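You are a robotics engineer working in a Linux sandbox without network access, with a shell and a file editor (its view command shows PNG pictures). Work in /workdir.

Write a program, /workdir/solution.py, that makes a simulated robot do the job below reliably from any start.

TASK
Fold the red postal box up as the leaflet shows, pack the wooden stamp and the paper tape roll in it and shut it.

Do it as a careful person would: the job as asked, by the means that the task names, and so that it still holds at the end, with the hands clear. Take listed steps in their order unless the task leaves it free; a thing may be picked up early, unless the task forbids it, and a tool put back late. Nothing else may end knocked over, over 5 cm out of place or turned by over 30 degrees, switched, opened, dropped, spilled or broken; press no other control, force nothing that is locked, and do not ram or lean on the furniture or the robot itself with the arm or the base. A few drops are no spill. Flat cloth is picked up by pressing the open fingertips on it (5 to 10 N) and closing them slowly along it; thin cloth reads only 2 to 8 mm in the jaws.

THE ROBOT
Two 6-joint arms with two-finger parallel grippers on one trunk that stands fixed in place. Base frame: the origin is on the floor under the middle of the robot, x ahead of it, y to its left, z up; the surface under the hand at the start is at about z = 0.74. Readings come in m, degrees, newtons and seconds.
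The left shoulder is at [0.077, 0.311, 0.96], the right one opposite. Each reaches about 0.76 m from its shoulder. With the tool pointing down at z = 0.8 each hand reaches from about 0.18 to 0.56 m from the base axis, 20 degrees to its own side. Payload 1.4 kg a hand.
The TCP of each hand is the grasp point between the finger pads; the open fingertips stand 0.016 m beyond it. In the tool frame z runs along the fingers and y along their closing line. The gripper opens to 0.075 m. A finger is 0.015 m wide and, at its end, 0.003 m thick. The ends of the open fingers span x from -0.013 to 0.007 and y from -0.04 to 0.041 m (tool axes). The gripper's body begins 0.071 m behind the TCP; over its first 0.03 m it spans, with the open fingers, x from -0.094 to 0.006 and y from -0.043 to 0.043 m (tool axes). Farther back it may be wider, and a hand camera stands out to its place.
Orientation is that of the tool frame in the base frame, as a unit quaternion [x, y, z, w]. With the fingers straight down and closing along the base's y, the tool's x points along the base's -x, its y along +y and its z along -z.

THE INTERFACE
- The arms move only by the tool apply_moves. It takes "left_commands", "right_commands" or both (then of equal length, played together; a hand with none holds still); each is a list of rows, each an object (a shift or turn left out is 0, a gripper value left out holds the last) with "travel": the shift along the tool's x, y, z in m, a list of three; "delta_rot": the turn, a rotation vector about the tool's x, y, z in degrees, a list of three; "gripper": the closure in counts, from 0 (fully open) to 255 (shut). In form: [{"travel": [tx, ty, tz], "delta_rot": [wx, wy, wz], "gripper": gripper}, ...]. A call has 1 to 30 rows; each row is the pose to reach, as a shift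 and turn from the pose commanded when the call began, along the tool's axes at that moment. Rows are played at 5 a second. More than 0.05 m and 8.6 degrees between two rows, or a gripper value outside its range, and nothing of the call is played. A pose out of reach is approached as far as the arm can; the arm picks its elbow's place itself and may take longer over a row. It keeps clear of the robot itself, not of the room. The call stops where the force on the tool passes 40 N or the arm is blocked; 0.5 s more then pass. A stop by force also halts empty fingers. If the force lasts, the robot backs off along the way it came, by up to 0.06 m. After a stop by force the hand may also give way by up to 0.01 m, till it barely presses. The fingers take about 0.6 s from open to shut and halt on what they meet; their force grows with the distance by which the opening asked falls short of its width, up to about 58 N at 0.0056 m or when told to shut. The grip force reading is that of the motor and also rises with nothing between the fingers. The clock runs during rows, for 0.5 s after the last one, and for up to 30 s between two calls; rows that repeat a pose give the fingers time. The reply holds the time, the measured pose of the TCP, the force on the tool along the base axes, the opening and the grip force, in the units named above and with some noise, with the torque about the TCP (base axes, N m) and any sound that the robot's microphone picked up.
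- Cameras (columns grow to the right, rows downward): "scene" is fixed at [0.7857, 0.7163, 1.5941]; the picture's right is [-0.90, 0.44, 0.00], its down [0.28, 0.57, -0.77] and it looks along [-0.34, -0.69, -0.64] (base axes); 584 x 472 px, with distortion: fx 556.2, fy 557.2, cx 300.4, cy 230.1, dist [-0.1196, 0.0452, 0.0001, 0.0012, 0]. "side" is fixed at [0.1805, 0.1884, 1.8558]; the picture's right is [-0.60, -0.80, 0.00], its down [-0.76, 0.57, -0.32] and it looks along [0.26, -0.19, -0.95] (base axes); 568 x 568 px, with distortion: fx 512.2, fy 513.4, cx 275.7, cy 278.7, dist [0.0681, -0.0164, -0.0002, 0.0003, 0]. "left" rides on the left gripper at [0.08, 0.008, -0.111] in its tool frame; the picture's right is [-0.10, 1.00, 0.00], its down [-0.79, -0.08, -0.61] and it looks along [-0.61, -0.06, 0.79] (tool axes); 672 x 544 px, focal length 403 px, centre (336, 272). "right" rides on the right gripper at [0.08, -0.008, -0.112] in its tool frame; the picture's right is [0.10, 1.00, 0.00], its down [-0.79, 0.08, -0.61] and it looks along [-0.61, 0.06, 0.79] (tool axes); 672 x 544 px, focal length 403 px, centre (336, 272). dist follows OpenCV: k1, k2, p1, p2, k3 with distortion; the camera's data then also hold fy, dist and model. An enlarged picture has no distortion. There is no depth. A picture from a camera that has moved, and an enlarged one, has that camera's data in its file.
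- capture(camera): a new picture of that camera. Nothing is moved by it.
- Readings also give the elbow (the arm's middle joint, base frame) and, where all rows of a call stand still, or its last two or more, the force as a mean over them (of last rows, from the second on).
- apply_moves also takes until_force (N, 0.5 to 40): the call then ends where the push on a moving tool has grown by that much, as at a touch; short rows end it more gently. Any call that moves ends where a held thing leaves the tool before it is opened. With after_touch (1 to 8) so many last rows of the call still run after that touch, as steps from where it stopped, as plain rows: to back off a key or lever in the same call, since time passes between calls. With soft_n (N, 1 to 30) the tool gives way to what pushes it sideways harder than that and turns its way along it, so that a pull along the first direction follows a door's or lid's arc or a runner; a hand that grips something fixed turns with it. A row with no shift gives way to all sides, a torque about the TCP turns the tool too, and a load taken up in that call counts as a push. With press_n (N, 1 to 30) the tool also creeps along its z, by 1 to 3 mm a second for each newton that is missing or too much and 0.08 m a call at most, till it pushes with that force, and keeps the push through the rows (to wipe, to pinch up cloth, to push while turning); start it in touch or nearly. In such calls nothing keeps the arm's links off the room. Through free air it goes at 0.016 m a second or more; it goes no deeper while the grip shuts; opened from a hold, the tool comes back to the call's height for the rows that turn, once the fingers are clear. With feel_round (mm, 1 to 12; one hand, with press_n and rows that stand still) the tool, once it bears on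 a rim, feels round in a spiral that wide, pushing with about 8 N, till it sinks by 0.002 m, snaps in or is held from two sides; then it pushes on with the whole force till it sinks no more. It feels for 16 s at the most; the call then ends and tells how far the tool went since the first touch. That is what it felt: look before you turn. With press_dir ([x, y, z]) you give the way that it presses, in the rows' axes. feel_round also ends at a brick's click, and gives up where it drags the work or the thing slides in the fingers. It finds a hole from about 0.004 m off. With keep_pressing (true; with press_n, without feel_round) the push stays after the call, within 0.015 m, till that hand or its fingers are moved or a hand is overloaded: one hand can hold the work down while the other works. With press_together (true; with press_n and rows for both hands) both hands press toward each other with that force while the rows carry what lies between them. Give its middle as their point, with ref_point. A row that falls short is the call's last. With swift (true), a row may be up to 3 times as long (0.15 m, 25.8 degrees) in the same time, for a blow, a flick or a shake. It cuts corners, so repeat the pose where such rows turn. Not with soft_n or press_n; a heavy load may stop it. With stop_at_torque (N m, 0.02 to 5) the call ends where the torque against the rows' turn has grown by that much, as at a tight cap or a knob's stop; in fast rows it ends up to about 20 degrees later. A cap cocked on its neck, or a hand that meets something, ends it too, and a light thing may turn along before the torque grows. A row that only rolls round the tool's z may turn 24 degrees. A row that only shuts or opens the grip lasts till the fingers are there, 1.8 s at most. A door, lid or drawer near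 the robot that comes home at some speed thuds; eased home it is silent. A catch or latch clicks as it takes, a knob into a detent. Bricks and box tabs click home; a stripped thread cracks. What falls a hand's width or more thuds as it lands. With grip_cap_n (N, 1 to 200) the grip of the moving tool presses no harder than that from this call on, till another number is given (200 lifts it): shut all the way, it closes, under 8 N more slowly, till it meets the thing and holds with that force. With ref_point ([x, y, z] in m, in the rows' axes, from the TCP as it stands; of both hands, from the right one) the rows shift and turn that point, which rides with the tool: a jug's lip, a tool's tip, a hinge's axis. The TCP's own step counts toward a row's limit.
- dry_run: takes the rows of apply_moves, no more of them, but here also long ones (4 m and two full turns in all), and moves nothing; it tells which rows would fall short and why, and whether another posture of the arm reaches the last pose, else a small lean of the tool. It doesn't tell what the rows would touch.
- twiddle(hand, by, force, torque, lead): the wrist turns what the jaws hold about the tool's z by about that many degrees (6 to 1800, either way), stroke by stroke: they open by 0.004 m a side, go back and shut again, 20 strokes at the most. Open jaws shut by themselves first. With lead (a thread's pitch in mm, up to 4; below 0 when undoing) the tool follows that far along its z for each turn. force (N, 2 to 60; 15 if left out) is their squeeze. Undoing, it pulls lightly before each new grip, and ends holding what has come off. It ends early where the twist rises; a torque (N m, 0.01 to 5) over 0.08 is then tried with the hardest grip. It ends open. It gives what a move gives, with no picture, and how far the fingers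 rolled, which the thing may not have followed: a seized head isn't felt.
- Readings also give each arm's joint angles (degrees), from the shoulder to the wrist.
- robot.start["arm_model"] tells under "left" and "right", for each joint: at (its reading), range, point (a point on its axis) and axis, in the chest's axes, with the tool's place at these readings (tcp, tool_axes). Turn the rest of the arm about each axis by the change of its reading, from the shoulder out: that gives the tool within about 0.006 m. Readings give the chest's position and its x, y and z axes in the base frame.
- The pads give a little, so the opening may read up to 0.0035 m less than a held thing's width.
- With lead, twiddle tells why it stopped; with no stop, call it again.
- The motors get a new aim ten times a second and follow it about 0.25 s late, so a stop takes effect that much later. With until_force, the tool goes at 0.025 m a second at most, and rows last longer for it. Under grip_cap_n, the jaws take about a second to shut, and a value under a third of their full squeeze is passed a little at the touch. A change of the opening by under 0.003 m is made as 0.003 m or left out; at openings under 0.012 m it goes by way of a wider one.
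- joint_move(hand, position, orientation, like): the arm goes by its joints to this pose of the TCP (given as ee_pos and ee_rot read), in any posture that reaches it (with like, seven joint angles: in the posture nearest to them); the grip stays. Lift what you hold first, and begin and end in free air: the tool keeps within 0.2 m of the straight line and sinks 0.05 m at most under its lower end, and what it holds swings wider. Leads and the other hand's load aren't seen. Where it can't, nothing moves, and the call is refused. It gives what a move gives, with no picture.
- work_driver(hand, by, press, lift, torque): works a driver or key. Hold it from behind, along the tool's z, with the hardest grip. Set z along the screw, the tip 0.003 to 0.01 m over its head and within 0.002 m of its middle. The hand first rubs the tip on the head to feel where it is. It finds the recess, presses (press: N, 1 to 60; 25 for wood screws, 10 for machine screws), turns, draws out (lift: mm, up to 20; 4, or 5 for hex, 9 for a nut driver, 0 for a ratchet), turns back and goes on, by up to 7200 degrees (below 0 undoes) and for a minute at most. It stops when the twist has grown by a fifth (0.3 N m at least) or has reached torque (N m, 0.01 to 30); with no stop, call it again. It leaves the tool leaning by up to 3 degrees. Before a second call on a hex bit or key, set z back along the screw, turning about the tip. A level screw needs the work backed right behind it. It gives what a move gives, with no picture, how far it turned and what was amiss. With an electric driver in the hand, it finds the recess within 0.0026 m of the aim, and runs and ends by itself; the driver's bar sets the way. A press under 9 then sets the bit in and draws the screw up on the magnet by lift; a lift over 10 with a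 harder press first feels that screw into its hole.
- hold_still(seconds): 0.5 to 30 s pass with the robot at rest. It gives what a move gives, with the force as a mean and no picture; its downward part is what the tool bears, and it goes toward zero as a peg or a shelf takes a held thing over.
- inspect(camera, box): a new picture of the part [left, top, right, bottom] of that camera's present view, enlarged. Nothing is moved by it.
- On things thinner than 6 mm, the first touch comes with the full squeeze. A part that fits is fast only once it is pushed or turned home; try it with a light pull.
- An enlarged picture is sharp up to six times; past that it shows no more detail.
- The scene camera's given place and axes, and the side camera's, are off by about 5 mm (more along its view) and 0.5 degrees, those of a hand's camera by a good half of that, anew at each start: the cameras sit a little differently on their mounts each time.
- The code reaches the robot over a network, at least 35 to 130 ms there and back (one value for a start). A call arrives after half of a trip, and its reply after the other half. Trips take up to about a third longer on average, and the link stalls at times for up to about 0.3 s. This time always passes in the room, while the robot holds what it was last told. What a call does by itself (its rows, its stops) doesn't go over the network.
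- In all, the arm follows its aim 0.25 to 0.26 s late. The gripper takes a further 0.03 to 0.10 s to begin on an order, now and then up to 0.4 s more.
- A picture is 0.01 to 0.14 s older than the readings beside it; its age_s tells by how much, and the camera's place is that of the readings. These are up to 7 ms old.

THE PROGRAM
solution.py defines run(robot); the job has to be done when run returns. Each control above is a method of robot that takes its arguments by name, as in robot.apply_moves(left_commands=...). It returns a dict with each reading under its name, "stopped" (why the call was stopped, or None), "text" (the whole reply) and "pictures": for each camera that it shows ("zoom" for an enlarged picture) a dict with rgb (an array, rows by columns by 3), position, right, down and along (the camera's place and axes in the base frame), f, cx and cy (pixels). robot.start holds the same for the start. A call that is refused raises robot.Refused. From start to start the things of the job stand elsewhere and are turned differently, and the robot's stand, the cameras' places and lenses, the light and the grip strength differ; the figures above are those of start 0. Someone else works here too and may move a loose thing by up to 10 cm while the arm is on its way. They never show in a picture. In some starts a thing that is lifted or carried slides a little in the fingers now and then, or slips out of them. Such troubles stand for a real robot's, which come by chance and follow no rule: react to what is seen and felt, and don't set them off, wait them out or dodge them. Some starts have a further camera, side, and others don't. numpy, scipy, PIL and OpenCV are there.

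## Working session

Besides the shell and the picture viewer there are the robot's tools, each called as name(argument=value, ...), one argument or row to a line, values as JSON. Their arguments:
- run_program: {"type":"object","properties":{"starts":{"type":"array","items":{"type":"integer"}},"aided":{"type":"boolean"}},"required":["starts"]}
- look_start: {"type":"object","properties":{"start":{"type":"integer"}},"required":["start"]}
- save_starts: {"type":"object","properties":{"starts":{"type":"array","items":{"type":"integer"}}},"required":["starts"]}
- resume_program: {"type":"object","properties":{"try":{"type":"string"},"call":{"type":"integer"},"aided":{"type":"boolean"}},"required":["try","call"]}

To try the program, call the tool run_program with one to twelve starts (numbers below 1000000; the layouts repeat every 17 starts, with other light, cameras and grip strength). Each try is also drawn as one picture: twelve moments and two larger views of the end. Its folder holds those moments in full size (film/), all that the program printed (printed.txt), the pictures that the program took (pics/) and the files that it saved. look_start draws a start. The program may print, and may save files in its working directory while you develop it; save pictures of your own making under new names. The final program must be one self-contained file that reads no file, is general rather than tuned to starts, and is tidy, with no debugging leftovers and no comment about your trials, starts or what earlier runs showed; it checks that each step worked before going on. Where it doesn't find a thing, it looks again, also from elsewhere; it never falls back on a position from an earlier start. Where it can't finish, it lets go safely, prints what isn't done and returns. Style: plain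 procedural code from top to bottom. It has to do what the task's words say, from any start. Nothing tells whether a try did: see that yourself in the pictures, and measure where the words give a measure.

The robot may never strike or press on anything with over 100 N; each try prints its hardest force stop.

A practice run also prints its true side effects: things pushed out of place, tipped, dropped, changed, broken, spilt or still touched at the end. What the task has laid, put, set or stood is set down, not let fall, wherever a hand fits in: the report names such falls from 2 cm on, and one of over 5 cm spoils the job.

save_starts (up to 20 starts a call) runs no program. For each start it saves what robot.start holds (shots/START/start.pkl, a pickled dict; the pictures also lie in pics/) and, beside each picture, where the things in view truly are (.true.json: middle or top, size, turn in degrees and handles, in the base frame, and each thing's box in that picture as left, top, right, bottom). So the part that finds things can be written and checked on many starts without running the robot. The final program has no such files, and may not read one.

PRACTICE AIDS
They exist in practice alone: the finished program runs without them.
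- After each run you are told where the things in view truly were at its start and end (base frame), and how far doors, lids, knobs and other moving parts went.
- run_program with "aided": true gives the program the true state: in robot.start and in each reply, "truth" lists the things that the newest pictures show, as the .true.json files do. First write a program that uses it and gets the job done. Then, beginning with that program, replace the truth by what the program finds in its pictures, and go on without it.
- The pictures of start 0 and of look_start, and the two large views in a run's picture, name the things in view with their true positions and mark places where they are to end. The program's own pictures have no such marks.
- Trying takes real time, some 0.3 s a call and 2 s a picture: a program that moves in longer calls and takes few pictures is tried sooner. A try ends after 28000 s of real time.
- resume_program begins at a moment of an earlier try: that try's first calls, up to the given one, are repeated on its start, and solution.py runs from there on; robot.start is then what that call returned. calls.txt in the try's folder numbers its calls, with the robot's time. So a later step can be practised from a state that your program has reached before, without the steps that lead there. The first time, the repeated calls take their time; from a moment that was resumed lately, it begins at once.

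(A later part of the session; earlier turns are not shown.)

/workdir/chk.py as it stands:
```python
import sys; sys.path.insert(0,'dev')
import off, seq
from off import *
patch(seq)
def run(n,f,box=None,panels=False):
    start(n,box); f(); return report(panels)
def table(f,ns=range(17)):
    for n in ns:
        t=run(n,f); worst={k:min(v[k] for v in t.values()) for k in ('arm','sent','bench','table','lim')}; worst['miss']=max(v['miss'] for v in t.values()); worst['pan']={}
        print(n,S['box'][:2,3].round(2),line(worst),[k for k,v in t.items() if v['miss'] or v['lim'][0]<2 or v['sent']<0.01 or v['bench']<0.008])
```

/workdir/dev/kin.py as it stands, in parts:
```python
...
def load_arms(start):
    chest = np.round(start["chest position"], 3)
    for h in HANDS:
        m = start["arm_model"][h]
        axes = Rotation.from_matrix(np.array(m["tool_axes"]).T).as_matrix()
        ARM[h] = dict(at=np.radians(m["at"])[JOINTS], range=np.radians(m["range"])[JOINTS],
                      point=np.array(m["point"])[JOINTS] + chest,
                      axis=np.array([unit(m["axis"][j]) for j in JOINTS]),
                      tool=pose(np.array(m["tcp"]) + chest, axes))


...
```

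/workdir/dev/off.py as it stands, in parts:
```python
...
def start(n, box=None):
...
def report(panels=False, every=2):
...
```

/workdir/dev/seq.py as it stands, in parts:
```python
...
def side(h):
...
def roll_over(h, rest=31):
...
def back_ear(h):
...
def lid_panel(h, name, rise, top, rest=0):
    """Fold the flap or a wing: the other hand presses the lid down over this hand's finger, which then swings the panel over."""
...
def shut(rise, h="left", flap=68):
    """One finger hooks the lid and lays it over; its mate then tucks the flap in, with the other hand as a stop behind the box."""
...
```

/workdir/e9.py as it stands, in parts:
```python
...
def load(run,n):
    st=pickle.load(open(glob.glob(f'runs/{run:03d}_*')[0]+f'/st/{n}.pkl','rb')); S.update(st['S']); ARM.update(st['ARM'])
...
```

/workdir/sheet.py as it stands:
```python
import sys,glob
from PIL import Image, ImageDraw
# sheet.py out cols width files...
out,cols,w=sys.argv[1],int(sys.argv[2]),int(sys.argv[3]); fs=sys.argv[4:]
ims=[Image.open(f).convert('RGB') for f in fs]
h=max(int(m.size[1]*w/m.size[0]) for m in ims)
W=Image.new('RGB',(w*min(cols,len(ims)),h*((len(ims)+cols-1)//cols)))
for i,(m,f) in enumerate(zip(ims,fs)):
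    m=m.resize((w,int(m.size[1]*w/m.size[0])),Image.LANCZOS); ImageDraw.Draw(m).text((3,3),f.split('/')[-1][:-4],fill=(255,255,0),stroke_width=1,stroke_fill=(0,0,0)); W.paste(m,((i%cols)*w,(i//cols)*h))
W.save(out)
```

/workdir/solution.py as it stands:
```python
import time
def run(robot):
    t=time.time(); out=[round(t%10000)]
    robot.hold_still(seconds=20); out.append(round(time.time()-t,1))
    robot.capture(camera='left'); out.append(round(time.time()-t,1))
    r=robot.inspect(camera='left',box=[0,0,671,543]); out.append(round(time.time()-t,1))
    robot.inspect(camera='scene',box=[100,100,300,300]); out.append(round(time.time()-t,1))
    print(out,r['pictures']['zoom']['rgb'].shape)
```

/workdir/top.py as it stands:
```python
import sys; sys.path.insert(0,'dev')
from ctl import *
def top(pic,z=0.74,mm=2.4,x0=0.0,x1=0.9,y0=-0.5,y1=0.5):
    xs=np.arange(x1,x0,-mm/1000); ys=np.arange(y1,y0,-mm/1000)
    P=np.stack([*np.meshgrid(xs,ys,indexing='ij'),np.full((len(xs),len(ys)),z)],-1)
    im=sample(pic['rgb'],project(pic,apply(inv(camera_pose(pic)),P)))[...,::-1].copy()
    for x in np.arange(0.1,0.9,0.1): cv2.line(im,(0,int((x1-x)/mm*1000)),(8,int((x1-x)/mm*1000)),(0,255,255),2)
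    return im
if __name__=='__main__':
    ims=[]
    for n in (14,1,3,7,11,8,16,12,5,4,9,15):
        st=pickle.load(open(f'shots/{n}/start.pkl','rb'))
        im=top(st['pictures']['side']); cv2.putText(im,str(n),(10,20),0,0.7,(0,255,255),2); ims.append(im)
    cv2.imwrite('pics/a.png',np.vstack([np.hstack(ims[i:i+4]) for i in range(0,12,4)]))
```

run_program(
  starts=[1,2,3,4],
)

```text
start 1: the program ran to its end; ended at 21 s after 4 calls; force stops 0; side effects: none; picture: runs/049_start1/film.png
truly, at the start (base frame, m): red postal box middle [0.317, -0.007, 0.741], turned -92.0 degrees; wooden stamp middle [0.302, 0.176, 0.749], turned 2.0 degrees; red postal box inside top [0.319, -0.008, 0.743], turned -92.0 degrees; paper tape roll middle [0.316, -0.282, 0.749], turned 126.0 degrees; red postal box left side middle [0.32, 0.098, 0.741], turned to -0.0 degrees (shut 90.0, open 0.0); red postal box left front ear middle [0.226, 0.101, 0.741], turned to -0.0 degrees (shut 90.0, open 0.0); red postal box left back ear middle [0.413, 0.095, 0.741], turned to 0.0 degrees (shut 90.0, open 0.0); red postal box right side middle [0.314, -0.113, 0.741], turned to -0.0 degrees (shut 90.0, open 0.0); red postal box right front ear middle [0.22, -0.11, 0.741], turned to -0.0 degrees (shut 90.0, open 0.0); red postal box right back ear middle [0.407, -0.116, 0.741], turned to 0.0 degrees (shut 90.0, open 0.0); red postal box front wall middle [0.224, -0.005, 0.741], turned to -0.0 degrees (shut 90.0, open 0.0); red postal box wall top middle [0.197, -0.004, 0.741], turned to -0.0 degrees (shut 90.0, open 0.0); red postal box back wall middle [0.411, -0.01, 0.741], turned to -0.0 degrees (shut 90.0, open 0.0); red postal box inner wall middle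 [0.17, -0.003, 0.741], turned to 0.0 degrees (shut 90.0, open 0.0); red postal box left lid wing middle [0.504, 0.082, 0.741], turned to 0.0 degrees (shut 90.0, open 0.0); red postal box right lid wing middle [0.499, -0.108, 0.741], turned to 0.0 degrees (shut 90.0, open 0.0)
truly, at the end (base frame, m): red postal box middle [0.317, -0.007, 0.741], turned -92.0 degrees; wooden stamp middle [0.302, 0.176, 0.749], turned 2.0 degrees; red postal box inside top [0.319, -0.008, 0.743], turned -92.0 degrees; paper tape roll middle [0.316, -0.282, 0.749], turned 126.0 degrees; red postal box left side middle [0.32, 0.098, 0.741], turned to -0.0 degrees (shut 90.0, open 0.0); red postal box left front ear middle [0.226, 0.101, 0.741], turned to -0.0 degrees (shut 90.0, open 0.0); red postal box left back ear middle [0.413, 0.095, 0.741], turned to 0.0 degrees (shut 90.0, open 0.0); red postal box right side middle [0.314, -0.113, 0.741], turned to -0.0 degrees (shut 90.0, open 0.0); red postal box right front ear middle [0.22, -0.11, 0.741], turned to -0.0 degrees (shut 90.0, open 0.0); red postal box right back ear middle [0.407, -0.116, 0.741], turned to 0.0 degrees (shut 90.0, open 0.0); red postal box front wall middle [0.224, -0.005, 0.741], turned to -0.0 degrees (shut 90.0, open 0.0); red postal box wall top middle [0.197, -0.004, 0.741], turned to -0.0 degrees (shut 90.0, open 0.0); red postal box back wall middle [0.411, -0.01, 0.741], turned to -0.0 degrees (shut 90.0, open 0.0); red postal box inner wall middle [0.17, -0.003, 0.741], turned to 0.0 degrees (shut 90.0, open 0.0); red postal box left lid wing middle [0.504, 0.082, 0.741], turned to 0.0 degrees (shut 90.0, open 0.0); red postal box right lid wing middle [0.499, -0.108, 0.741], turned to 0.0 degrees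 (shut 90.0, open 0.0)
truly, parts that move: red postal box left side turns from 90 (shut) to 0 (open) degrees: -0 at the start, -0 to -0 on the way, -0 at the end; red postal box left front ear turns from 90 (shut) to 0 (open) degrees: -0 at the start, -0 to -0 on the way, -0 at the end; red postal box left back ear turns from 90 (shut) to 0 (open) degrees: 0 at the start, 0 to 0 on the way, 0 at the end; red postal box right side turns from 90 (shut) to 0 (open) degrees: -0 at the start, -0 to -0 on the way, -0 at the end; red postal box right front ear turns from 90 (shut) to 0 (open) degrees: -0 at the start, -0 to -0 on the way, -0 at the end; red postal box right back ear turns from 90 (shut) to 0 (open) degrees: 0 at the start, 0 to 0 on the way, 0 at the end; red postal box front wall turns from 90 (shut) to 0 (open) degrees: -0 at the start, -0 to -0 on the way, -0 at the end; red postal box wall top turns from 90 (shut) to 0 (open) degrees: -0 at the start, -0 to -0 on the way, -0 at the end
[5762, 12.3, 15.4, 17.8, 20.0] (544, 672, 3)

start 2: the program ran to its end; ended at 21 s after 4 calls; force stops 0; side effects: none; picture: runs/049_start2/film.png
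truly, at the start (base frame, m): red postal box middle [0.414, 0.011, 0.741], turned -77.0 degrees; wooden stamp middle [0.42, 0.211, 0.749], turned -16.0 degrees; red postal box inside top [0.416, 0.012, 0.743], turned -77.0 degrees; paper tape roll middle [0.343, -0.265, 0.749], turned 68.0 degrees; red postal box right front ear middle [0.346, -0.113, 0.741], turned to -0.0 degrees (shut 90.0, open 0.0); red postal box inner wall middle [0.271, -0.022, 0.741], turned to 0.0 degrees (shut 90.0, open 0.0); red postal box wall top middle [0.297, -0.016, 0.741], turned to -0.0 degrees (shut 90.0, open 0.0); red postal box front wall middle [0.324, -0.01, 0.741], turned to -0.0 degrees (shut 90.0, open 0.0); red postal box right side middle [0.439, -0.091, 0.741], turned to -0.0 degrees (shut 90.0, open 0.0); red postal box left front ear middle [0.298, 0.092, 0.741], turned to -0.0 degrees (shut 90.0, open 0.0); red postal box right back ear middle [0.529, -0.07, 0.741], turned to 0.0 degrees (shut 90.0, open 0.0); red postal box back wall middle [0.505, 0.033, 0.741], turned to -0.0 degrees (shut 90.0, open 0.0); red postal box left side middle [0.39, 0.114, 0.741], turned to -0.0 degrees (shut 90.0, open 0.0); red postal box left back ear middle [0.481, 0.135, 0.741], turned to 0.0 degrees (shut 90.0, open 0.0); red postal box right lid wing middle [0.615, -0.039, 0.741], turned to 0.0 degrees (shut 90.0, open 0.0); red postal box lid middle [0.591, 0.053, 0.741], turned to 0.0 degrees (shut 90.0, open 0.0)
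truly, at the end (base frame, m): red postal box middle [0.414, 0.011, 0.741], turned -77.0 degrees; wooden stamp middle [0.42, 0.211, 0.749], turned -16.0 degrees; red postal box inside top [0.416, 0.012, 0.743], turned -77.0 degrees; paper tape roll middle [0.343, -0.265, 0.749], turned 68.0 degrees; red postal box right front ear middle [0.346, -0.113, 0.741], turned to -0.0 degrees (shut 90.0, open 0.0); red postal box inner wall middle [0.271, -0.022, 0.741], turned to 0.0 degrees (shut 90.0, open 0.0); red postal box wall top middle [0.297, -0.016, 0.741], turned to -0.0 degrees (shut 90.0, open 0.0); red postal box front wall middle [0.324, -0.01, 0.741], turned to -0.0 degrees (shut 90.0, open 0.0); red postal box right side middle [0.439, -0.091, 0.741], turned to -0.0 degrees (shut 90.0, open 0.0); red postal box left front ear middle [0.298, 0.092, 0.741], turned to -0.0 degrees (shut 90.0, open 0.0); red postal box right back ear middle [0.529, -0.07, 0.741], turned to 0.0 degrees (shut 90.0, open 0.0); red postal box back wall middle [0.505, 0.033, 0.741], turned to -0.0 degrees (shut 90.0, open 0.0); red postal box left side middle [0.39, 0.114, 0.741], turned to -0.0 degrees (shut 90.0, open 0.0); red postal box left back ear middle [0.481, 0.135, 0.741], turned to 0.0 degrees (shut 90.0, open 0.0); red postal box right lid wing middle [0.615, -0.039, 0.741], turned to 0.0 degrees (shut 90.0, open 0.0); red postal box lid middle [0.591, 0.053, 0.741], turned to 0.0 degrees (shut 90.0, open 0.0)
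truly, parts that move: red postal box right front ear turns from 90 (shut) to 0 (open) degrees: -0 at the start, -0 to -0 on the way, -0 at the end; red postal box inner wall turns from 90 (shut) to 0 (open) degrees: 0 at the start, 0 to 0 on the way, 0 at the end; red postal box wall top turns from 90 (shut) to 0 (open) degrees: -0 at the start, -0 to -0 on the way, -0 at the end; red postal box front wall turns from 90 (shut) to 0 (open) degrees: -0 at the start, -0 to -0 on the way, -0 at the end; red postal box right side turns from 90 (shut) to 0 (open) degrees: -0 at the start, -0 to -0 on the way, -0 at the end; red postal box left front ear turns from 90 (shut) to 0 (open) degrees: -0 at the start, -0 to -0 on the way, -0 at the end; red postal box right back ear turns from 90 (shut) to 0 (open) degrees: 0 at the start, 0 to 0 on the way, 0 at the end; red postal box back wall turns from 90 (shut) to 0 (open) degrees: -0 at the start, -0 to -0 on the way, -0 at the end
[5773, 12.5, 15.4, 17.4, 19.9] (544, 672, 3)

start 3: the program ran to its end; ended at 21 s after 4 calls; force stops 0; side effects: none; picture: runs/049_start3/film.png
truly, at the start (base frame, m): red postal box middle [0.332, 0.022, 0.741], turned -101.0 degrees; wooden stamp middle [0.303, 0.279, 0.749], turned 3.0 degrees; red postal box inside top [0.334, 0.021, 0.743], turned -101.0 degrees; paper tape roll middle [0.363, -0.186, 0.749], turned 117.0 degrees; red postal box left front ear middle [0.259, 0.144, 0.741], turned to -0.0 degrees (shut 90.0, open 0.0); red postal box left side middle [0.353, 0.125, 0.741], turned to -0.0 degrees (shut 90.0, open 0.0); red postal box right front ear middle [0.218, -0.063, 0.741], turned to -0.0 degrees (shut 90.0, open 0.0); red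 postal box right side middle [0.312, -0.082, 0.741], turned to -0.0 degrees (shut 90.0, open 0.0); red postal box front wall middle [0.241, 0.04, 0.741], turned to -0.0 degrees (shut 90.0, open 0.0); red postal box wall top middle [0.214, 0.045, 0.741], turned to -0.0 degrees (shut 90.0, open 0.0); red postal box left back ear middle [0.444, 0.107, 0.741], turned to 0.0 degrees (shut 90.0, open 0.0); red postal box inner wall middle [0.187, 0.05, 0.741], turned to 0.0 degrees (shut 90.0, open 0.0); red postal box right back ear middle [0.403, -0.1, 0.741], turned to 0.0 degrees (shut 90.0, open 0.0); red postal box back wall middle [0.424, 0.004, 0.741], turned to -0.0 degrees (shut 90.0, open 0.0); red postal box left lid wing middle [0.531, 0.079, 0.741], turned to 0.0 degrees (shut 90.0, open 0.0); red postal box lid middle [0.51, -0.013, 0.741], turned to 0.0 degrees (shut 90.0, open 0.0)
truly, at the end (base frame, m): red postal box middle [0.332, 0.022, 0.741], turned -101.0 degrees; wooden stamp middle [0.303, 0.279, 0.749], turned 3.0 degrees; red postal box inside top [0.334, 0.021, 0.743], turned -101.0 degrees; paper tape roll middle [0.363, -0.186, 0.749], turned 117.0 degrees; red postal box left front ear middle [0.259, 0.144, 0.741], turned to -0.0 degrees (shut 90.0, open 0.0); red postal box left side middle [0.353, 0.125, 0.741], turned to -0.0 degrees (shut 90.0, open 0.0); red postal box right front ear middle [0.218, -0.063, 0.741], turned to -0.0 degrees (shut 90.0, open 0.0); red postal box right side middle [0.312, -0.082, 0.741], turned to -0.0 degrees (shut 90.0, open 0.0); red postal box front wall middle [0.241, 0.04, 0.741], turned to -0.0 degrees (shut 90.0, open 0.0); red postal box wall top middle [0.214, 0.045, 0.741], turned to -0.0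 degrees (shut 90.0, open 0.0); red postal box left back ear middle [0.444, 0.107, 0.741], turned to 0.0 degrees (shut 90.0, open 0.0); red postal box inner wall middle [0.187, 0.05, 0.741], turned to 0.0 degrees (shut 90.0, open 0.0); red postal box right back ear middle [0.403, -0.1, 0.741], turned to 0.0 degrees (shut 90.0, open 0.0); red postal box back wall middle [0.424, 0.004, 0.741], turned to -0.0 degrees (shut 90.0, open 0.0); red postal box left lid wing middle [0.531, 0.079, 0.741], turned to 0.0 degrees (shut 90.0, open 0.0); red postal box lid middle [0.51, -0.013, 0.741], turned to 0.0 degrees (shut 90.0, open 0.0)
truly, parts that move: red postal box left front ear turns from 90 (shut) to 0 (open) degrees: -0 at the start, -0 to -0 on the way, -0 at the end; red postal box left side turns from 90 (shut) to 0 (open) degrees: -0 at the start, -0 to -0 on the way, -0 at the end; red postal box right front ear turns from 90 (shut) to 0 (open) degrees: -0 at the start, -0 to -0 on the way, -0 at the end; red postal box right side turns from 90 (shut) to 0 (open) degrees: -0 at the start, -0 to -0 on the way, -0 at the end; red postal box front wall turns from 90 (shut) to 0 (open) degrees: -0 at the start, -0 to -0 on the way, -0 at the end; red postal box wall top turns from 90 (shut) to 0 (open) degrees: -0 at the start, -0 to -0 on the way, -0 at the end; red postal box left back ear turns from 90 (shut) to 0 (open) degrees: 0 at the start, 0 to 0 on the way, 0 at the end; red postal box inner wall turns from 90 (shut) to 0 (open) degrees: 0 at the start, 0 to 0 on the way, 0 at the end
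[5777, 12.5, 15.4, 18.2, 20.2] (544, 672, 3)

start 4: the program ran to its end; ended at 21 s after 4 calls; force stops 0; side effects: none; picture: runs/049_start4/film.png
truly, at the start (base frame, m): red postal box middle [0.45, -0.014, 0.741], turned -72.0 degrees; wooden stamp middle [0.509, 0.265, 0.749], turned 17.0 degrees; red postal box inside top [0.452, -0.014, 0.743], turned -72.0 degrees; paper tape roll middle [0.497, -0.227, 0.749], turned 88.0 degrees; red postal box left side middle [0.416, 0.086, 0.741], turned to -0.0 degrees (shut 90.0, open 0.0); red postal box left front ear middle [0.326, 0.056, 0.741], turned to -0.0 degrees (shut 90.0, open 0.0); red postal box left back ear middle [0.504, 0.115, 0.741], turned to 0.0 degrees (shut 90.0, open 0.0); red postal box left lid wing middle [0.595, 0.134, 0.741], turned to 0.0 degrees (shut 90.0, open 0.0); red postal box front wall middle [0.361, -0.044, 0.741], turned to -0.0 degrees (shut 90.0, open 0.0); red postal box back wall middle [0.538, 0.015, 0.741], turned to -0.0 degrees (shut 90.0, open 0.0); red postal box wall top middle [0.336, -0.053, 0.741], turned to -0.0 degrees (shut 90.0, open 0.0); red postal box inner wall middle [0.31, -0.061, 0.741], turned to -0.0 degrees (shut 90.0, open 0.0); red postal box lid middle [0.622, 0.043, 0.741], turned to -0.0 degrees (shut 90.0, open 0.0); red postal box right side middle [0.483, -0.115, 0.741], turned to -0.0 degrees (shut 90.0, open 0.0); red postal box right front ear middle [0.393, -0.144, 0.741], turned to -0.0 degrees (shut 90.0, open 0.0); red postal box right back ear middle [0.571, -0.085, 0.741], turned to 0.0 degrees (shut 90.0, open 0.0)
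truly, at the end (base frame, m): red postal box middle [0.45, -0.014, 0.741], turned -72.0 degrees; wooden stamp middle [0.509, 0.265, 0.749], turned 17.0 degrees; red postal box inside top [0.452, -0.014, 0.743], turned -72.0 degrees; paper tape roll middle [0.497, -0.227, 0.749], turned 88.0 degrees; red postal box left side middle [0.416, 0.086, 0.741], turned to -0.0 degrees (shut 90.0, open 0.0); red postal box left front ear middle [0.326, 0.056, 0.741], turned to -0.0 degrees (shut 90.0, open 0.0); red postal box left back ear middle [0.504, 0.115, 0.741], turned to 0.0 degrees (shut 90.0, open 0.0); red postal box left lid wing middle [0.595, 0.134, 0.741], turned to 0.0 degrees (shut 90.0, open 0.0); red postal box front wall middle [0.361, -0.044, 0.741], turned to -0.0 degrees (shut 90.0, open 0.0); red postal box back wall middle [0.538, 0.015, 0.741], turned to -0.0 degrees (shut 90.0, open 0.0); red postal box wall top middle [0.336, -0.053, 0.741], turned to -0.0 degrees (shut 90.0, open 0.0); red postal box inner wall middle [0.31, -0.061, 0.741], turned to -0.0 degrees (shut 90.0, open 0.0); red postal box lid middle [0.622, 0.043, 0.741], turned to -0.0 degrees (shut 90.0, open 0.0); red postal box right side middle [0.483, -0.115, 0.741], turned to -0.0 degrees (shut 90.0, open 0.0); red postal box right front ear middle [0.393, -0.144, 0.741], turned to -0.0 degrees (shut 90.0, open 0.0); red postal box right back ear middle [0.571, -0.085, 0.741], turned to 0.0 degrees (shut 90.0, open 0.0)
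truly, parts that move: red postal box left side turns from 90 (shut) to 0 (open) degrees: -0 at the start, -0 to -0 on the way, -0 at the end; red postal box left front ear turns from 90 (shut) to 0 (open) degrees: -0 at the start, -0 to -0 on the way, -0 at the end; red postal box left back ear turns from 90 (shut) to 0 (open) degrees: 0 at the start, 0 to 0 on the way, 0 at the end; red postal box left lid wing turns from 90 (shut) to 0 (open) degrees: 0 at the start, 0 to 0 on the way, 0 at the end; red postal box front wall turns from 90 (shut) to 0 (open) degrees: -0 at the start, -0 to -0 on the way, -0 at the end; red postal box back wall turns from 90 (shut) to 0 (open) degrees: -0 at the start, -0 to -0 on the way, -0 at the end; red postal box wall top turns from 90 (shut) to 0 (open) degrees: -0 at the start, -0 to -0 on the way, -0 at the end; red postal box inner wall turns from 90 (shut) to 0 (open) degrees: -0 at the start, -0 to -0 on the way, -0 at the end
[5766, 12.4, 15.9, 18.1, 19.7] (544, 672, 3)
```

```bash
cd /workdir; python3 - <<'E'
import sys; sys.path.insert(0,'.')
from top import *
ims=[]
for n in (14,1,3,7,11,8,16,12,5,4,9,15):
    st=pickle.load(open(f'shots/{n}/start.pkl','rb'))
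    im=top(st['pictures']['side'],mm=2.8); cv2.putText(im,str(n),(10,20),0,0.7,(0,255,255),2); ims.append(im)
cv2.imwrite('pics/a.png',np.vstack([np.hstack(ims[i:i+4]) for i in range(0,12,4)]))
for n in range(17):
    st=pickle.load(open(f'shots/{n}/start.pkl','rb')); print(n,np.round(st['pictures']['scene']['position'],2),round(st['pictures']['scene']['f']),st['pictures']['scene']['rgb'].shape[:2], end=' | ')
E
```

```text
0 [0.79 0.72 1.59] 556 (472, 584) | 1 [0.12 0.69 1.83] 575 (472, 584) | 2 [0.32 0.67 1.63] 574 (472, 584) | 3 [0.08 0.67 1.37] 492 (472, 584) | 4 [-0.07  0.82  1.56] 575 (472, 584) | 5 [0.2 0.6 1.4] 575 (472, 584) | 6 [0.81 0.8  1.41] 546 (472, 584) | 7 [0.63 0.58 1.4 ] 456 (472, 584) | 8 [0.01 1.12 1.96] 575 (472, 584) | 9 [0.14 0.46 1.7 ] 504 (472, 584) | 10 [0.08 0.66 1.37] 575 (472, 584) | 11 [0.77 0.53 1.33] 471 (472, 584) | 12 [0.7  0.45 1.49] 480 (472, 584) | 13 [0.24 0.64 1.67] 575 (472, 584) | 14 [0.2  0.65 1.38] 561 (472, 584) | 15 [0.06 0.98 2.03] 575 (472, 584) | 16 [0.82 0.3  1.54] 508 (472, 584) | 
```

View /workdir/pics/a.png

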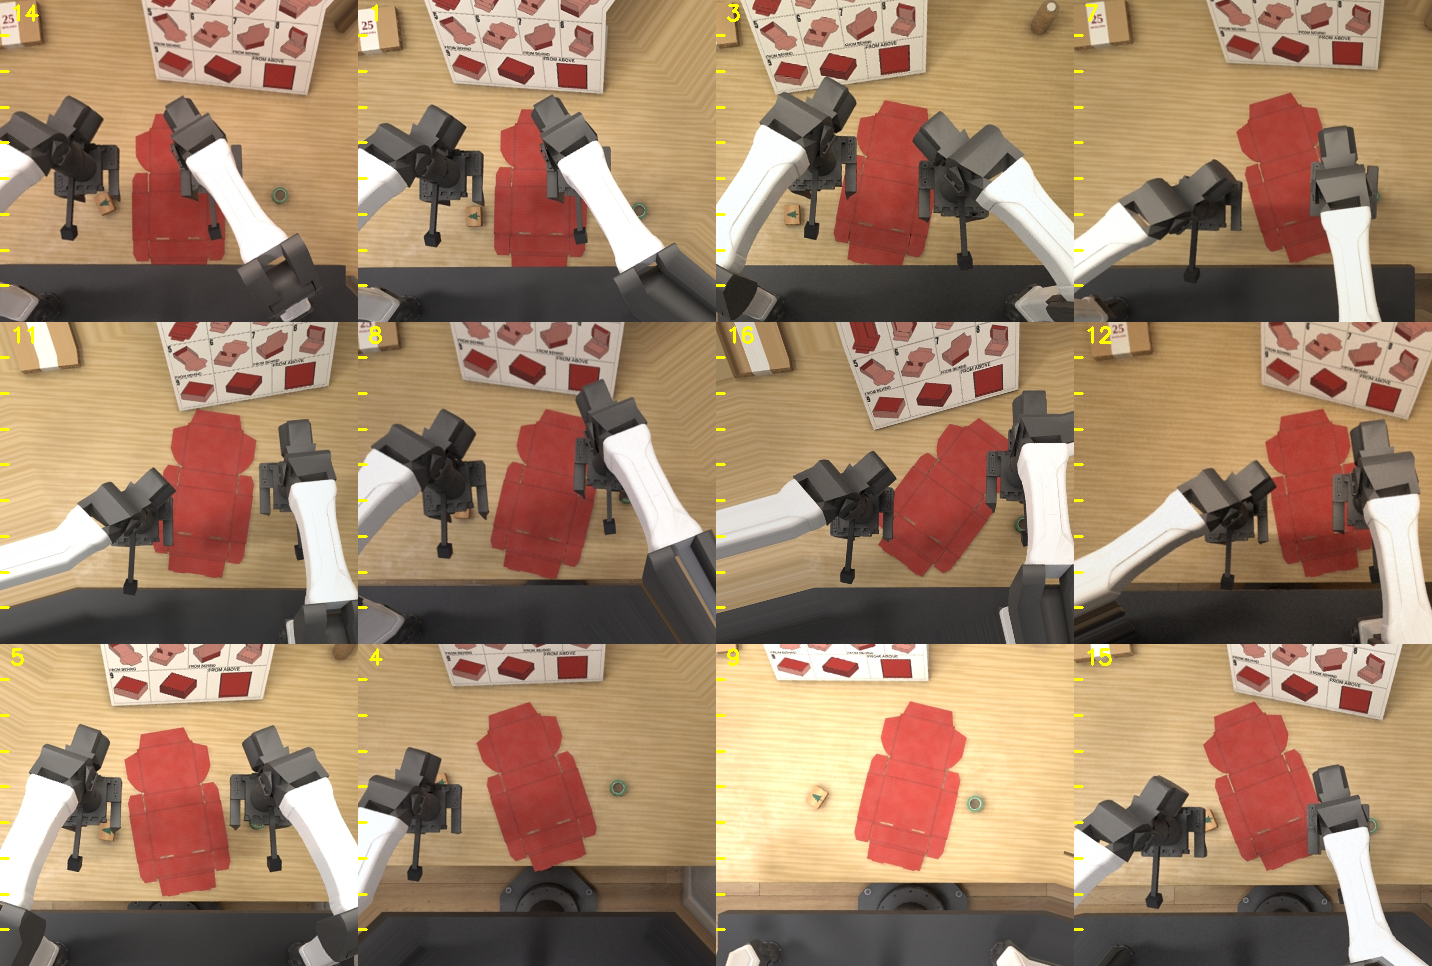

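```bash
cd /workdir
ls runs/043_start0; for r in 029 032 033 034 043; do echo == $r; cat runs/${r}_start0/solution.py 2>/dev/null | tail -12; done; cat e7.py; cut -c1-200 runs/043_start0/log.txt | sed 's/  */ /g'
```

```text
calls.txt
film
film.png
log.txt
pics
printed.txt
solution.py
st
== 029
def run(robot):
    begin(robot,(9,36))
    S['friction']={h: np.radians([0.2, 0.85, 0.5, 0.5, 0.6, 0.5]) for h in HANDS}
    try:
        side('right'); side('left'); S['box']=true_box()
        ear('right','front'); ear('left','front'); S['box']=true_box()
        need(ang('left front ear')>70 and ang('right front ear')>70)
        tip_front(); need(ang('front wall')>20)
        S['box']=true_box()
        roll_over('right',ang('front wall')); shot()
    except Abort:
        shot()
== 032
    move(**{h:E},push={h:[2,0,-20]},hold=6); st('drag')
    move(**{h:hand(h)},push={h:[2,0,0]},hold=2); st('ease')
    unpress(o,80)
    T=B((-66,58,50),lean(18,[0,s]),BACK)
    move(**{o:[raised(T,35),raised(T,6)]},hold=1)
    for f in (10,20,30):
        move(**{o:T},push={o:[0,0,-f]},hold=5); st(f); log(where(o))
    move(**{h:goal(h)},grips={h:counts(28)},hold=4,grip_cap_n=200); st('open')
    unpress(o,40); st('off')
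    move(**{h:raised(goal(h),80)},hold=1)
    swing(left=park_pose('left'),right=park_pose('right')); st('end')
    shot(w=0.13)
== 033
from seq import *
def run(robot):
    begin(robot,(32,116))
    S['box']=true_box()
    try:
        carry(pose([0.325,0,TABLE]))
        S['box']=true_box(); log(tline())
        for h in ('right','left'):
            back_ear(h); S['box']=true_box()
        swing(left=park_pose('left'),right=park_pose('right'))
        shot(w=0.22,at=(60,0,20))
    except Abort: pass
== 034
import sys; sys.path.insert(0,'/workdir/dev')
from seq import *
def run(robot):
    begin(robot,(33,139))
    S['box']=true_box()
    try:
        tip_back()
        S['box']=true_box(); log(tline())
        swing(left=park_pose('left'),right=park_pose('right'))
        shot(w=0.22,at=(60,0,40)); log(tline())
    except Abort: pass
== 043
def run(robot):
    begin(robot,(34,148))
    S['box']=true_box()
    try:
        for h,n,top in (('right','flap',134),('right','right wing',155),('left','left wing',156)):
            lid_panel(h,n,26,top)
            swing(left=park_pose('left'),right=park_pose('right')); log(tline())
            need(truth()['red postal box']['tilt']<3)
            S['box']=true_box()
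        carry(pose([0.338,0,TABLE]))
        swing(left=park_pose('left'),right=park_pose('right')); log(tline())
    except Abort: pass
from chk import *
def f():
    S['angles']={'left side':89,'right side':89,'left front ear':89,'right front ear':89,'front':90,'top':90,'inner':90,'left back ear':85,'right back ear':85}
    seq.lid_panel('right','flap',26,135)
for k,t in run(0,f,box=(.325,0,0),panels=True).items(): print(k,t['rows'],line(t))
[151] box=0.327,0.006,-1,t18 backwall=27 l tip [195.1 22.5 22.1] lag [-1. 0.5 -0. ] F [-2.6 0.5 1.6] op 0.0 r tip [277.3 -52.7 6.5] lag [-1.5 -1.1 0.2] F [-4. 0.2 2. ] op 0.0
[153] box=0.333,0.004,0,t26 lidflap=26 Llidwing=3 l tip [196.1 21.5 -0.6] lag [-1.9 -0.5 -2.6] F [-2.4 1.5 18.9] op 0.0 r tip [280.5 -50.5 4.2] lag [ 1.7 1.1 -2.1] F [-2.6 -2.8 -1.3] op 0.0
[159] 52/7.6:51 73/6.7:72 108/4.6:105 127/4.4:112 128/4.9:119 130/5.3:119 r tip [234.8 -49.2 26.8] lag [1.6 2.2 3.2] F [ 7.4 -0.3 -1.5] op 0.0 box=0.332,0.005,-1,t26 lidflap=119 [-0.0005 0.0001]
[160] r tip [234.6 -49.1 26.7] lag [1.4 2.3 3.1] F [ 5.7 -1.3 -1. ] op 0.0
[163] box=0.324,0.005,-1,t0 lidflap=68
[164] 
[167] box=0.326,0.005,-1,t10 l tip [180.9 22.6 32.9] lag [0.2 0.6 0.9] F [-3.6 0.8 1. ] op 0.0 r tip [ 195.9 -103.1 6.2] lag [ 0.4 -1.1 0.2] F [-3.4 -0.8 0.8] op 0.0
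[169] box=0.329,0.005,0,t25 Rlidwing=39 backwall=24 l tip [178.9 19.3 -2. ] lag [-6.1 -2.7 -4. ] F [ 1. 0.9 20.9] op 0.0 r tip [199.6 -95.6 9.1] lag [4. 6.3 3.2] F [-1.2 -3.8 -1.5] op 0.0
[176] 55/4.5:49 78/4.0:68 89/5.7:75 91/6.9:79 121/5.6:114 144/4.7:137 160/4.2:152 r tip [187.9 -47.8 15.4] lag [-5.1 -2.5 -3.3] F [-1.8 -2.7 3.4] op 0.0 Rlidwing=152 [-0.0003 -0.0006]
[177] r tip [187.9 -47.6 15.1] lag [-5.1 -2.3 -3.6] F [-2. -3.2 2.5] op 0.0
[180] box=0.323,0.005,0,t0 Rlidwing=91
[181] 
[184] box=0.324,0.005,0,t10 r tip [180.4 -23.9 31.7] lag [-0.2 -1.9 -0.2] F [-2.8 -0.1 1.4] op 0.0 l tip [194. 103.2 6.9] lag [-1.6 1.3 0.9] F [-0.5 -0.4 0.5] op 0.0
[186] box=0.328,0.002,0,t25 Llidwing=25 r tip [179.6 -22.3 -1.7] lag [-5.4 -0.3 -3.7] F [-1.9 -1.3 20.5] op 0.0 l tip [194.9 98.5 5. ] lag [-0.6 -3.5 -0.9] F [-2.9 3.9 -1.9] op 0.0
[193] 50/5.2:37 79/4.1:62 98/5.1:74 108/5.7:81 123/5.8:96 141/5.6:118 160/5.2:143 l tip [192.5 48.8 15.4] lag [-0.4 3.9 -2.9] F [-4.5 6.4 3.8] op 0.0 Llidwing=143 [-0. 0.0001]
[194] Llidwing=146 l tip [192.5 47.4 14.8] lag [-0.4 2.5 -3.5] F [-2.8 5.5 2.7] op 0.0
[197] box=0.321,0.002,0,t0 Llidwing=86
[198] 
[201] box=0.322,0.004,0,t0 l tip [10.1 80.4 20.3] lag [ 0.1 -1.9 -1.5] F [ 1.1 -3.3 0. ] op 0.0022 r tip [ 10.4 -82.1 20.2] lag [ 0.4 0.2 -1.6] F [1.5 2.5 0.4] op 0.0022
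[202] box=0.337,0.004,0,t0 l tip [ 8.1 82.5 20.3] lag [-1.9 0.2 -1.5] F [-2.4 -0.3 0.8] op 0.0021 r tip [ 8.7 -80.4 19.9] lag [-1.3 2. -1.9] F [-0.7 1. 0.2] op 0.0021
[205] 
```

```bash
cd /workdir; cat > e10.py <<'E'
from chk import *
import sys
steps={'side':lambda:(seq.side('right'),seq.side('left')),'ear':lambda:(seq.ear('right','front'),seq.ear('left','front')),'tipf':seq.tip_front,'roll':lambda:seq.roll_over('right'),
 'bear':lambda:(seq.back_ear('right'),seq.back_ear('left')),'tipb':seq.tip_back,'flap':lambda:seq.lid_panel('right','flap',26,134),'wing':lambda:(seq.lid_panel('right','right wing',26,156),seq.lid_panel('left','left wing',26,156)),'shut':lambda:seq.shut(25)}
def one(name,box):
    start(0,box); steps[name](); t=report(False,every=4)
    w={k:min(v[k] for v in t.values()) for k in ('sent','bench','lim')}; m=max(v['miss'] for v in t.values())
    f=''
    if m>0.001: f+=f'M{m*1000:.0f}'
    if w['lim'][0]<1: f+=f"L{w['lim'][0]:.0f}{w['lim'][1]}"
    if w['sent']<0.008: f+=f"A{w['sent']*1000:.0f}"
    if w['bench']<0.008: f+=f"B{w['bench']*1000:.0f}"
    return f or '.'
if __name__=='__main__':
  front=sys.argv[1]=='f'
  names=['side','ear','tipf','roll'] if front else ['bear','tipb','flap','wing','shut']
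  P=[(x,0,0) for x in ((.345,.355,.375,.41,.43) if front else (.31,.325,.34,.355,.37))]
  x=.365 if front else .335
  P+=[(x,y,a) for y,a in ((.05,0),(-.05,0),(0,15),(0,-15),(-.05,-22),(0,-25),(.05,-22),(-.05,15),(.05,15))]
  for b in P: print(b,*[f'{n}:{one(n,b)}' for n in names],flush=True)
E
(time python3 e10.py f > /tmp/f.txt) 2>&1 | grep real & python3 e10.py b > /tmp/b.txt; wait; cat /tmp/f.txt /tmp/b.txt
```

```text
real	1m9.016s
(0.345, 0, 0) side:. ear:A2B2 tipf:B-5 roll:A-1B-5
(0.355, 0, 0) side:. ear:A2B5 tipf:B5 roll:A-0B1
(0.375, 0, 0) side:. ear:A2 tipf:. roll:A1B6
(0.41, 0, 0) side:. ear:A4 tipf:. roll:A3
(0.43, 0, 0) side:. ear:A5 tipf:M14L-0r3 roll:A4
(0.365, 0.05, 0) side:. ear:A-1 tipf:. roll:A-1B5
(0.365, -0.05, 0) side:. ear:A-1B7 tipf:. roll:A4B5
(0.365, 0, 15) side:A5 ear:M23L0l6A-5B4 tipf:B-4 roll:A-4B7
(0.365, 0, -15) side:A5 ear:M23L0r6A-5B7 tipf:B-4 roll:A-6B1
(0.365, -0.05, -22) side:A7 ear:M37L-1r3A-10B6 tipf:M44L-15l3B-10 roll:A-7B1
(0.365, 0, -25) side:A1 ear:M71L0r6A-9B-6 tipf:B-10 roll:A-9B2
(0.365, 0.05, -22) side:A1 ear:M72L0r6A-2B-7 tipf:B-9 roll:A-9B1
(0.365, -0.05, 15) side:A2 ear:M40L0l6A-2B-1 tipf:B-4 roll:A-4B-5
(0.365, 0.05, 15) side:. ear:M2L0l6A-5 tipf:M7L0r4B-5 roll:A3
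(0.31, 0, 0) bear:B-0 tipb:. flap:. wing:. shut:B4
(0.325, 0, 0) bear:. tipb:. flap:. wing:. shut:.
(0.34, 0, 0) bear:. tipb:. flap:. wing:. shut:.
(0.355, 0, 0) bear:. tipb:M16L0l4 flap:M9L-15r3 wing:. shut:.
(0.37, 0, 0) bear:. tipb:M97L-13r3 flap:M30L-15r3 wing:. shut:L-3l3
(0.335, 0.05, 0) bear:. tipb:M22L0r4 flap:. wing:. shut:.
(0.335, -0.05, 0) bear:. tipb:M22L0l4 flap:. wing:. shut:.
(0.335, 0, 15) bear:B2 tipb:M126L0r4 flap:M61L-15r3 wing:M170L-16r3 shut:.
(0.335, 0, -15) bear:B2 tipb:M107L-10l3 flap:. wing:M170L-16l3 shut:M30L-11l3
(0.335, -0.05, -22) bear:B-4 tipb:M325L-15l3B-2 flap:M107L-15l3 wing:M108L-15l3 shut:M66L-15l3B2
(0.335, 0, -25) bear:B-8 tipb:M108L-15l3B3 flap:M3L-2l3 wing:M69L-15l3 shut:M53L-15l3B-2
(0.335, 0.05, -22) bear:B-6 tipb:M90L0l4B6 flap:. wing:M51L-16l3 shut:M358L-15l3A-36B1
(0.335, -0.05, 15) bear:B1 tipb:M21L0r4 flap:M60L-15r3 wing:M300L-15r3 shut:A4
(0.335, 0.05, 15) bear:B3 tipb:M70L-15r3 flap:M85L-15r3 wing:M54L-16r3 shut:.
```

```bash
cd /workdir; python3 - <<'E'
import json,glob
for n in (16,11):
    th={}
    for f in glob.glob(f'shots/{n}/pics/*.true.json'):
        for t in json.load(open(f))['things']: th[t['name']]=t
    for k,t in th.items():
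        if 'postal' not in k: print(n,{a:b for a,b in t.items() if a!='box'})
E
ls shots/16/pics; python3 sheet.py pics/a.png 3 520 shots/16/pics/*scene.png shots/11/pics/*scene.png shots/14/pics/*scene.png shots/16/pics/*right.png shots/11/pics/*left.png shots/9/pics/*left.png
```

```text
16 {'name': 'wooden stamp', 'centre': [0.347, 0.123, 0.749], 'size': [0.054, 0.042, 0.018], 'yaw': 2.0, 'tilt': 0, 'foot_top_z': [0.74, 0.758]}
16 {'name': 'paper tape roll', 'centre': [0.34, -0.365, 0.749], 'size': [0.044, 0.044, 0.018], 'yaw': 88.0, 'tilt': 0, 'foot_top_z': [0.74, 0.758]}
11 {'name': 'wooden stamp', 'centre': [0.341, 0.121, 0.749], 'size': [0.054, 0.042, 0.018], 'yaw': 8.0, 'tilt': 0, 'foot_top_z': [0.74, 0.758]}
11 {'name': 'paper tape roll', 'centre': [0.344, -0.369, 0.749], 'size': [0.044, 0.044, 0.018], 'yaw': 75.0, 'tilt': 0, 'foot_top_z': [0.74, 0.758]}
000_left.json
000_left.png
000_left.true.json
000_right.json
000_right.png
000_right.true.json
000_scene.json
000_scene.png
000_scene.true.json
000_side.json
000_side.png
000_side.true.json
```

View /workdir/pics/a.png

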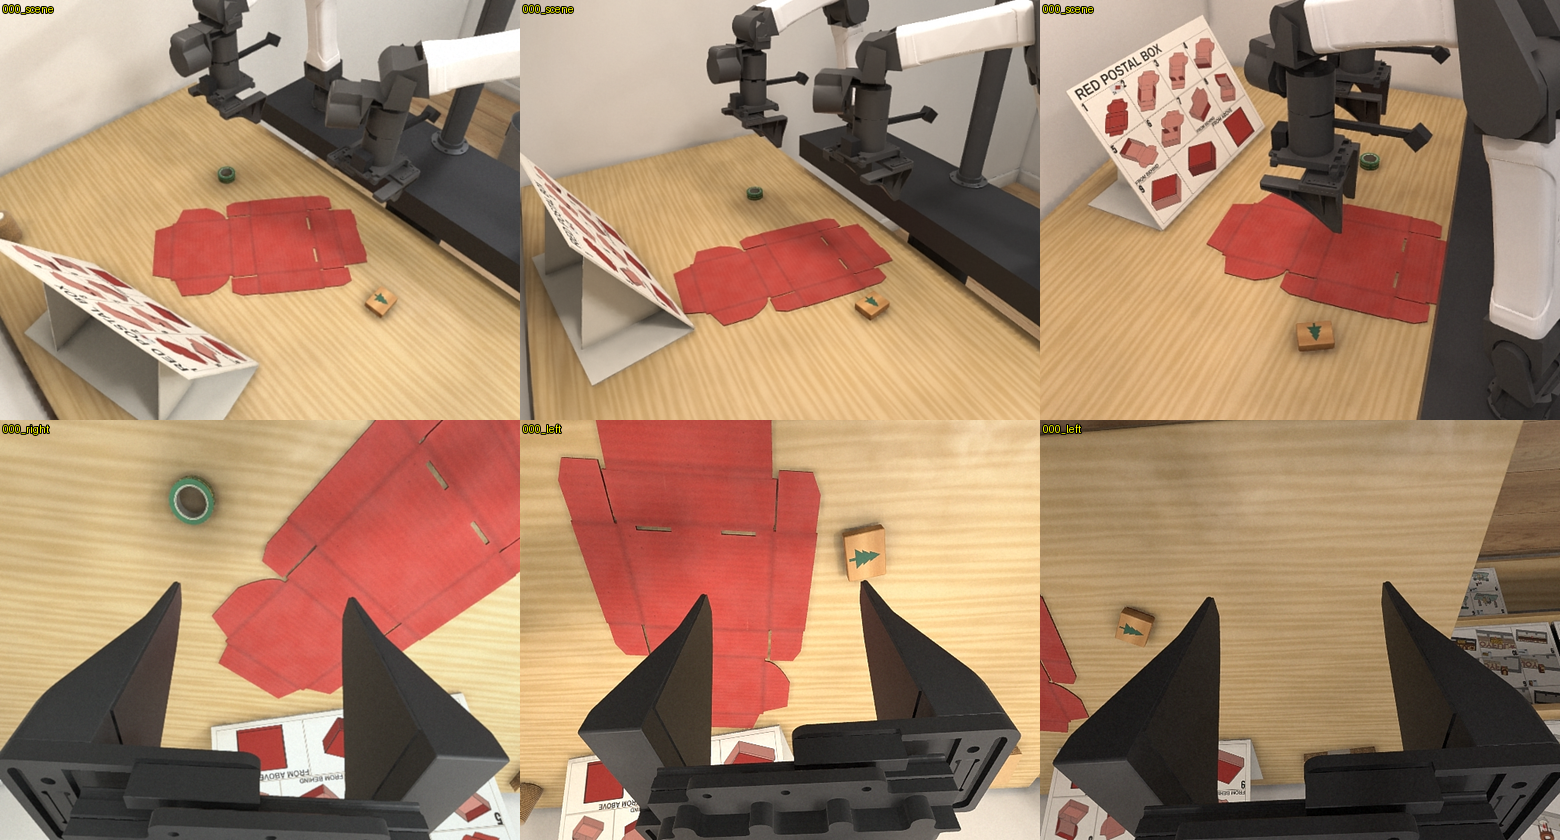

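```bash
cd /workdir; cat runs/009_start0/log.txt | cut -c1-250 | sed 's/  */ /g'; python3 - <<'E'
import pickle
st=pickle.load(open('runs/045_start0/st/208.pkl','rb'))
r=st['S']['r']; print([k for k in r if k not in ('text','truth')]); print(r['text'][:900])
st=pickle.load(open('runs/046_start0/st/227.pkl','rb'))
r=st['S']['r']; print(r['stopped'])
E
grep -h -o "STOPPED.*" runs/*/log.txt | cut -c1-110 | sed 's/row [0-9]*/row N/' | sort | uniq -c; grep -h -o "KEY.*" runs/*/log.txt | cut -c1-150 | sed 's/[0-9.]\+/N/g' | sort | uniq -c | sort -rn | head -12
```

```text
[17] left friction [0.22 0.88 0.68 0.44 0.65 0.57] [0.14 0.19 0.28 0.27 0.13 0.26] mount [ 0.0836 0.0078 -0.1185] 8
[34] right friction [0.14 0.52 0.18 0.55 0.6 0.44] [0.19 0.17 0.28 0.32 0.19 0.15] mount [ 0.0842 -0.0121 -0.1113] 8
[35] cal rms [0.87 1.24 0.67 0.17 0.13 0.15] max [2.07 2.37 1.44 0.27 0.25 0.43] 16 box [ 0.3831 -0.0149 0.74 ] -7.213
[35] left [-0.7 -0.8 0.4 1.2 -1.7 1.4] [ 0.6 -3.4 -3.6] [ 0.61 -0.34 0.06 0. 0.04 0.04 -0.09 -0.74 0. -0.06 -0.15 0.11]
[35] right [ 1.2 -0.7 -0.3 1.5 3.9 -1.7] [ 0.3 4. -8. ] [-0.55 -0.75 0.1 -0. 0.03 0.08 -0.11 -0.7 -0. 0.06 -0.1 -0.14]
['stopped', 'clock', 'left_ee_pos', 'left_ee_rot', 'left_contact_force', 'left_wrist_torque', 'left_opening', 'left_grip_force', 'left_joint angles', 'left_elbow', 'right_ee_pos', 'right_ee_rot', 'right_contact_force', 'right_wrist_torque', 'right_opening', 'right_grip_force', 'right_joint angles', 'right_elbow', 'right hand out of reach, approached as far as the arm can', "right joints allow a turn about the tool's z of", 'chest position', 'chest axes']
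clock: 450.5
left_ee_pos: [0.5907, 0.0364, 0.8082]
left_ee_rot: [-0.036, 0.907, -0.402, 0.123]
left_contact_force: [0.1, 0.6, 1.3]
left_wrist_torque: [0.05, 0.01, 0.05]
left_opening: 0.0
left_grip_force: 43.7
left_joint angles: [14.4, 68.5, 0.0, 51.5, 26.7, 50.5, 31.2]
left_elbow: [0.3172, 0.2342, 1.0571]
right_ee_pos: [0.2584, -0.0445, 0.8061]
right_ee_rot: [0.688, -0.676, 0.07, -0.257]
right_contact_force: [-1.3, 1.1, 10.0]
right_wrist_torque: [-0.11, 0.0, 0.04]
right_opening: 0.0059
right_grip_force: 0.0
right_joint angles: [64.6, 13.9, 0.0, 138.7, 1.1, 106.8, -30.5]
right_elbow: [0.0962, -0.2238, 1.216]
right hand out of reach, approached as far as the arm can: row 4 (row 4: the arm would meet the robot's body; short by 0.005 m and 1.0 degrees)
right joints allow a turn about the tool's z of: [20.0, 0.0]
chest position: [-0.0003, -0.0002, 0.9601]
chest axes: [[1.0, 0.0, 0.0001], [0.0
stopped in row 4 (left hand): the held thing left the tool; the commanded pose is now the measured one
      1 STOPPED stopped in row N (left hand): the force on the tool passed its limit at 40 N (the readings
      1 STOPPED stopped in row N (left hand): the held thing left the tool; the commanded pose is now the 
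      1 STOPPED stopped in row N (right hand): the force on the tool passed its limit at 46 N (the readings are from 
     29 KEY stops so far N, the hardest at N N
     17 KEY right hand out of reach, approached as far as the arm can row N (row N: joint N at its end (N is at the shoulder); short by N m and N degree
      2 KEY right hand out of reach, approached as f row N (row N: the arm would meet the robot's body; short by N m and N degrees)
      1 KEY stopped in row N (right hand) the force on the tool passed its limit at N N (the readings are from after the stop); the commanded pose is now th
      1 KEY right hand out of reach, approached as far as the arm can row N (row N: the arm would meet the other arm; short by N m and N degrees)
      1 KEY left hand out of reach, approached as fa row N (row N: the arm would meet the robot's body; short by N m and N degrees)
      1 KEY heard click, click
```

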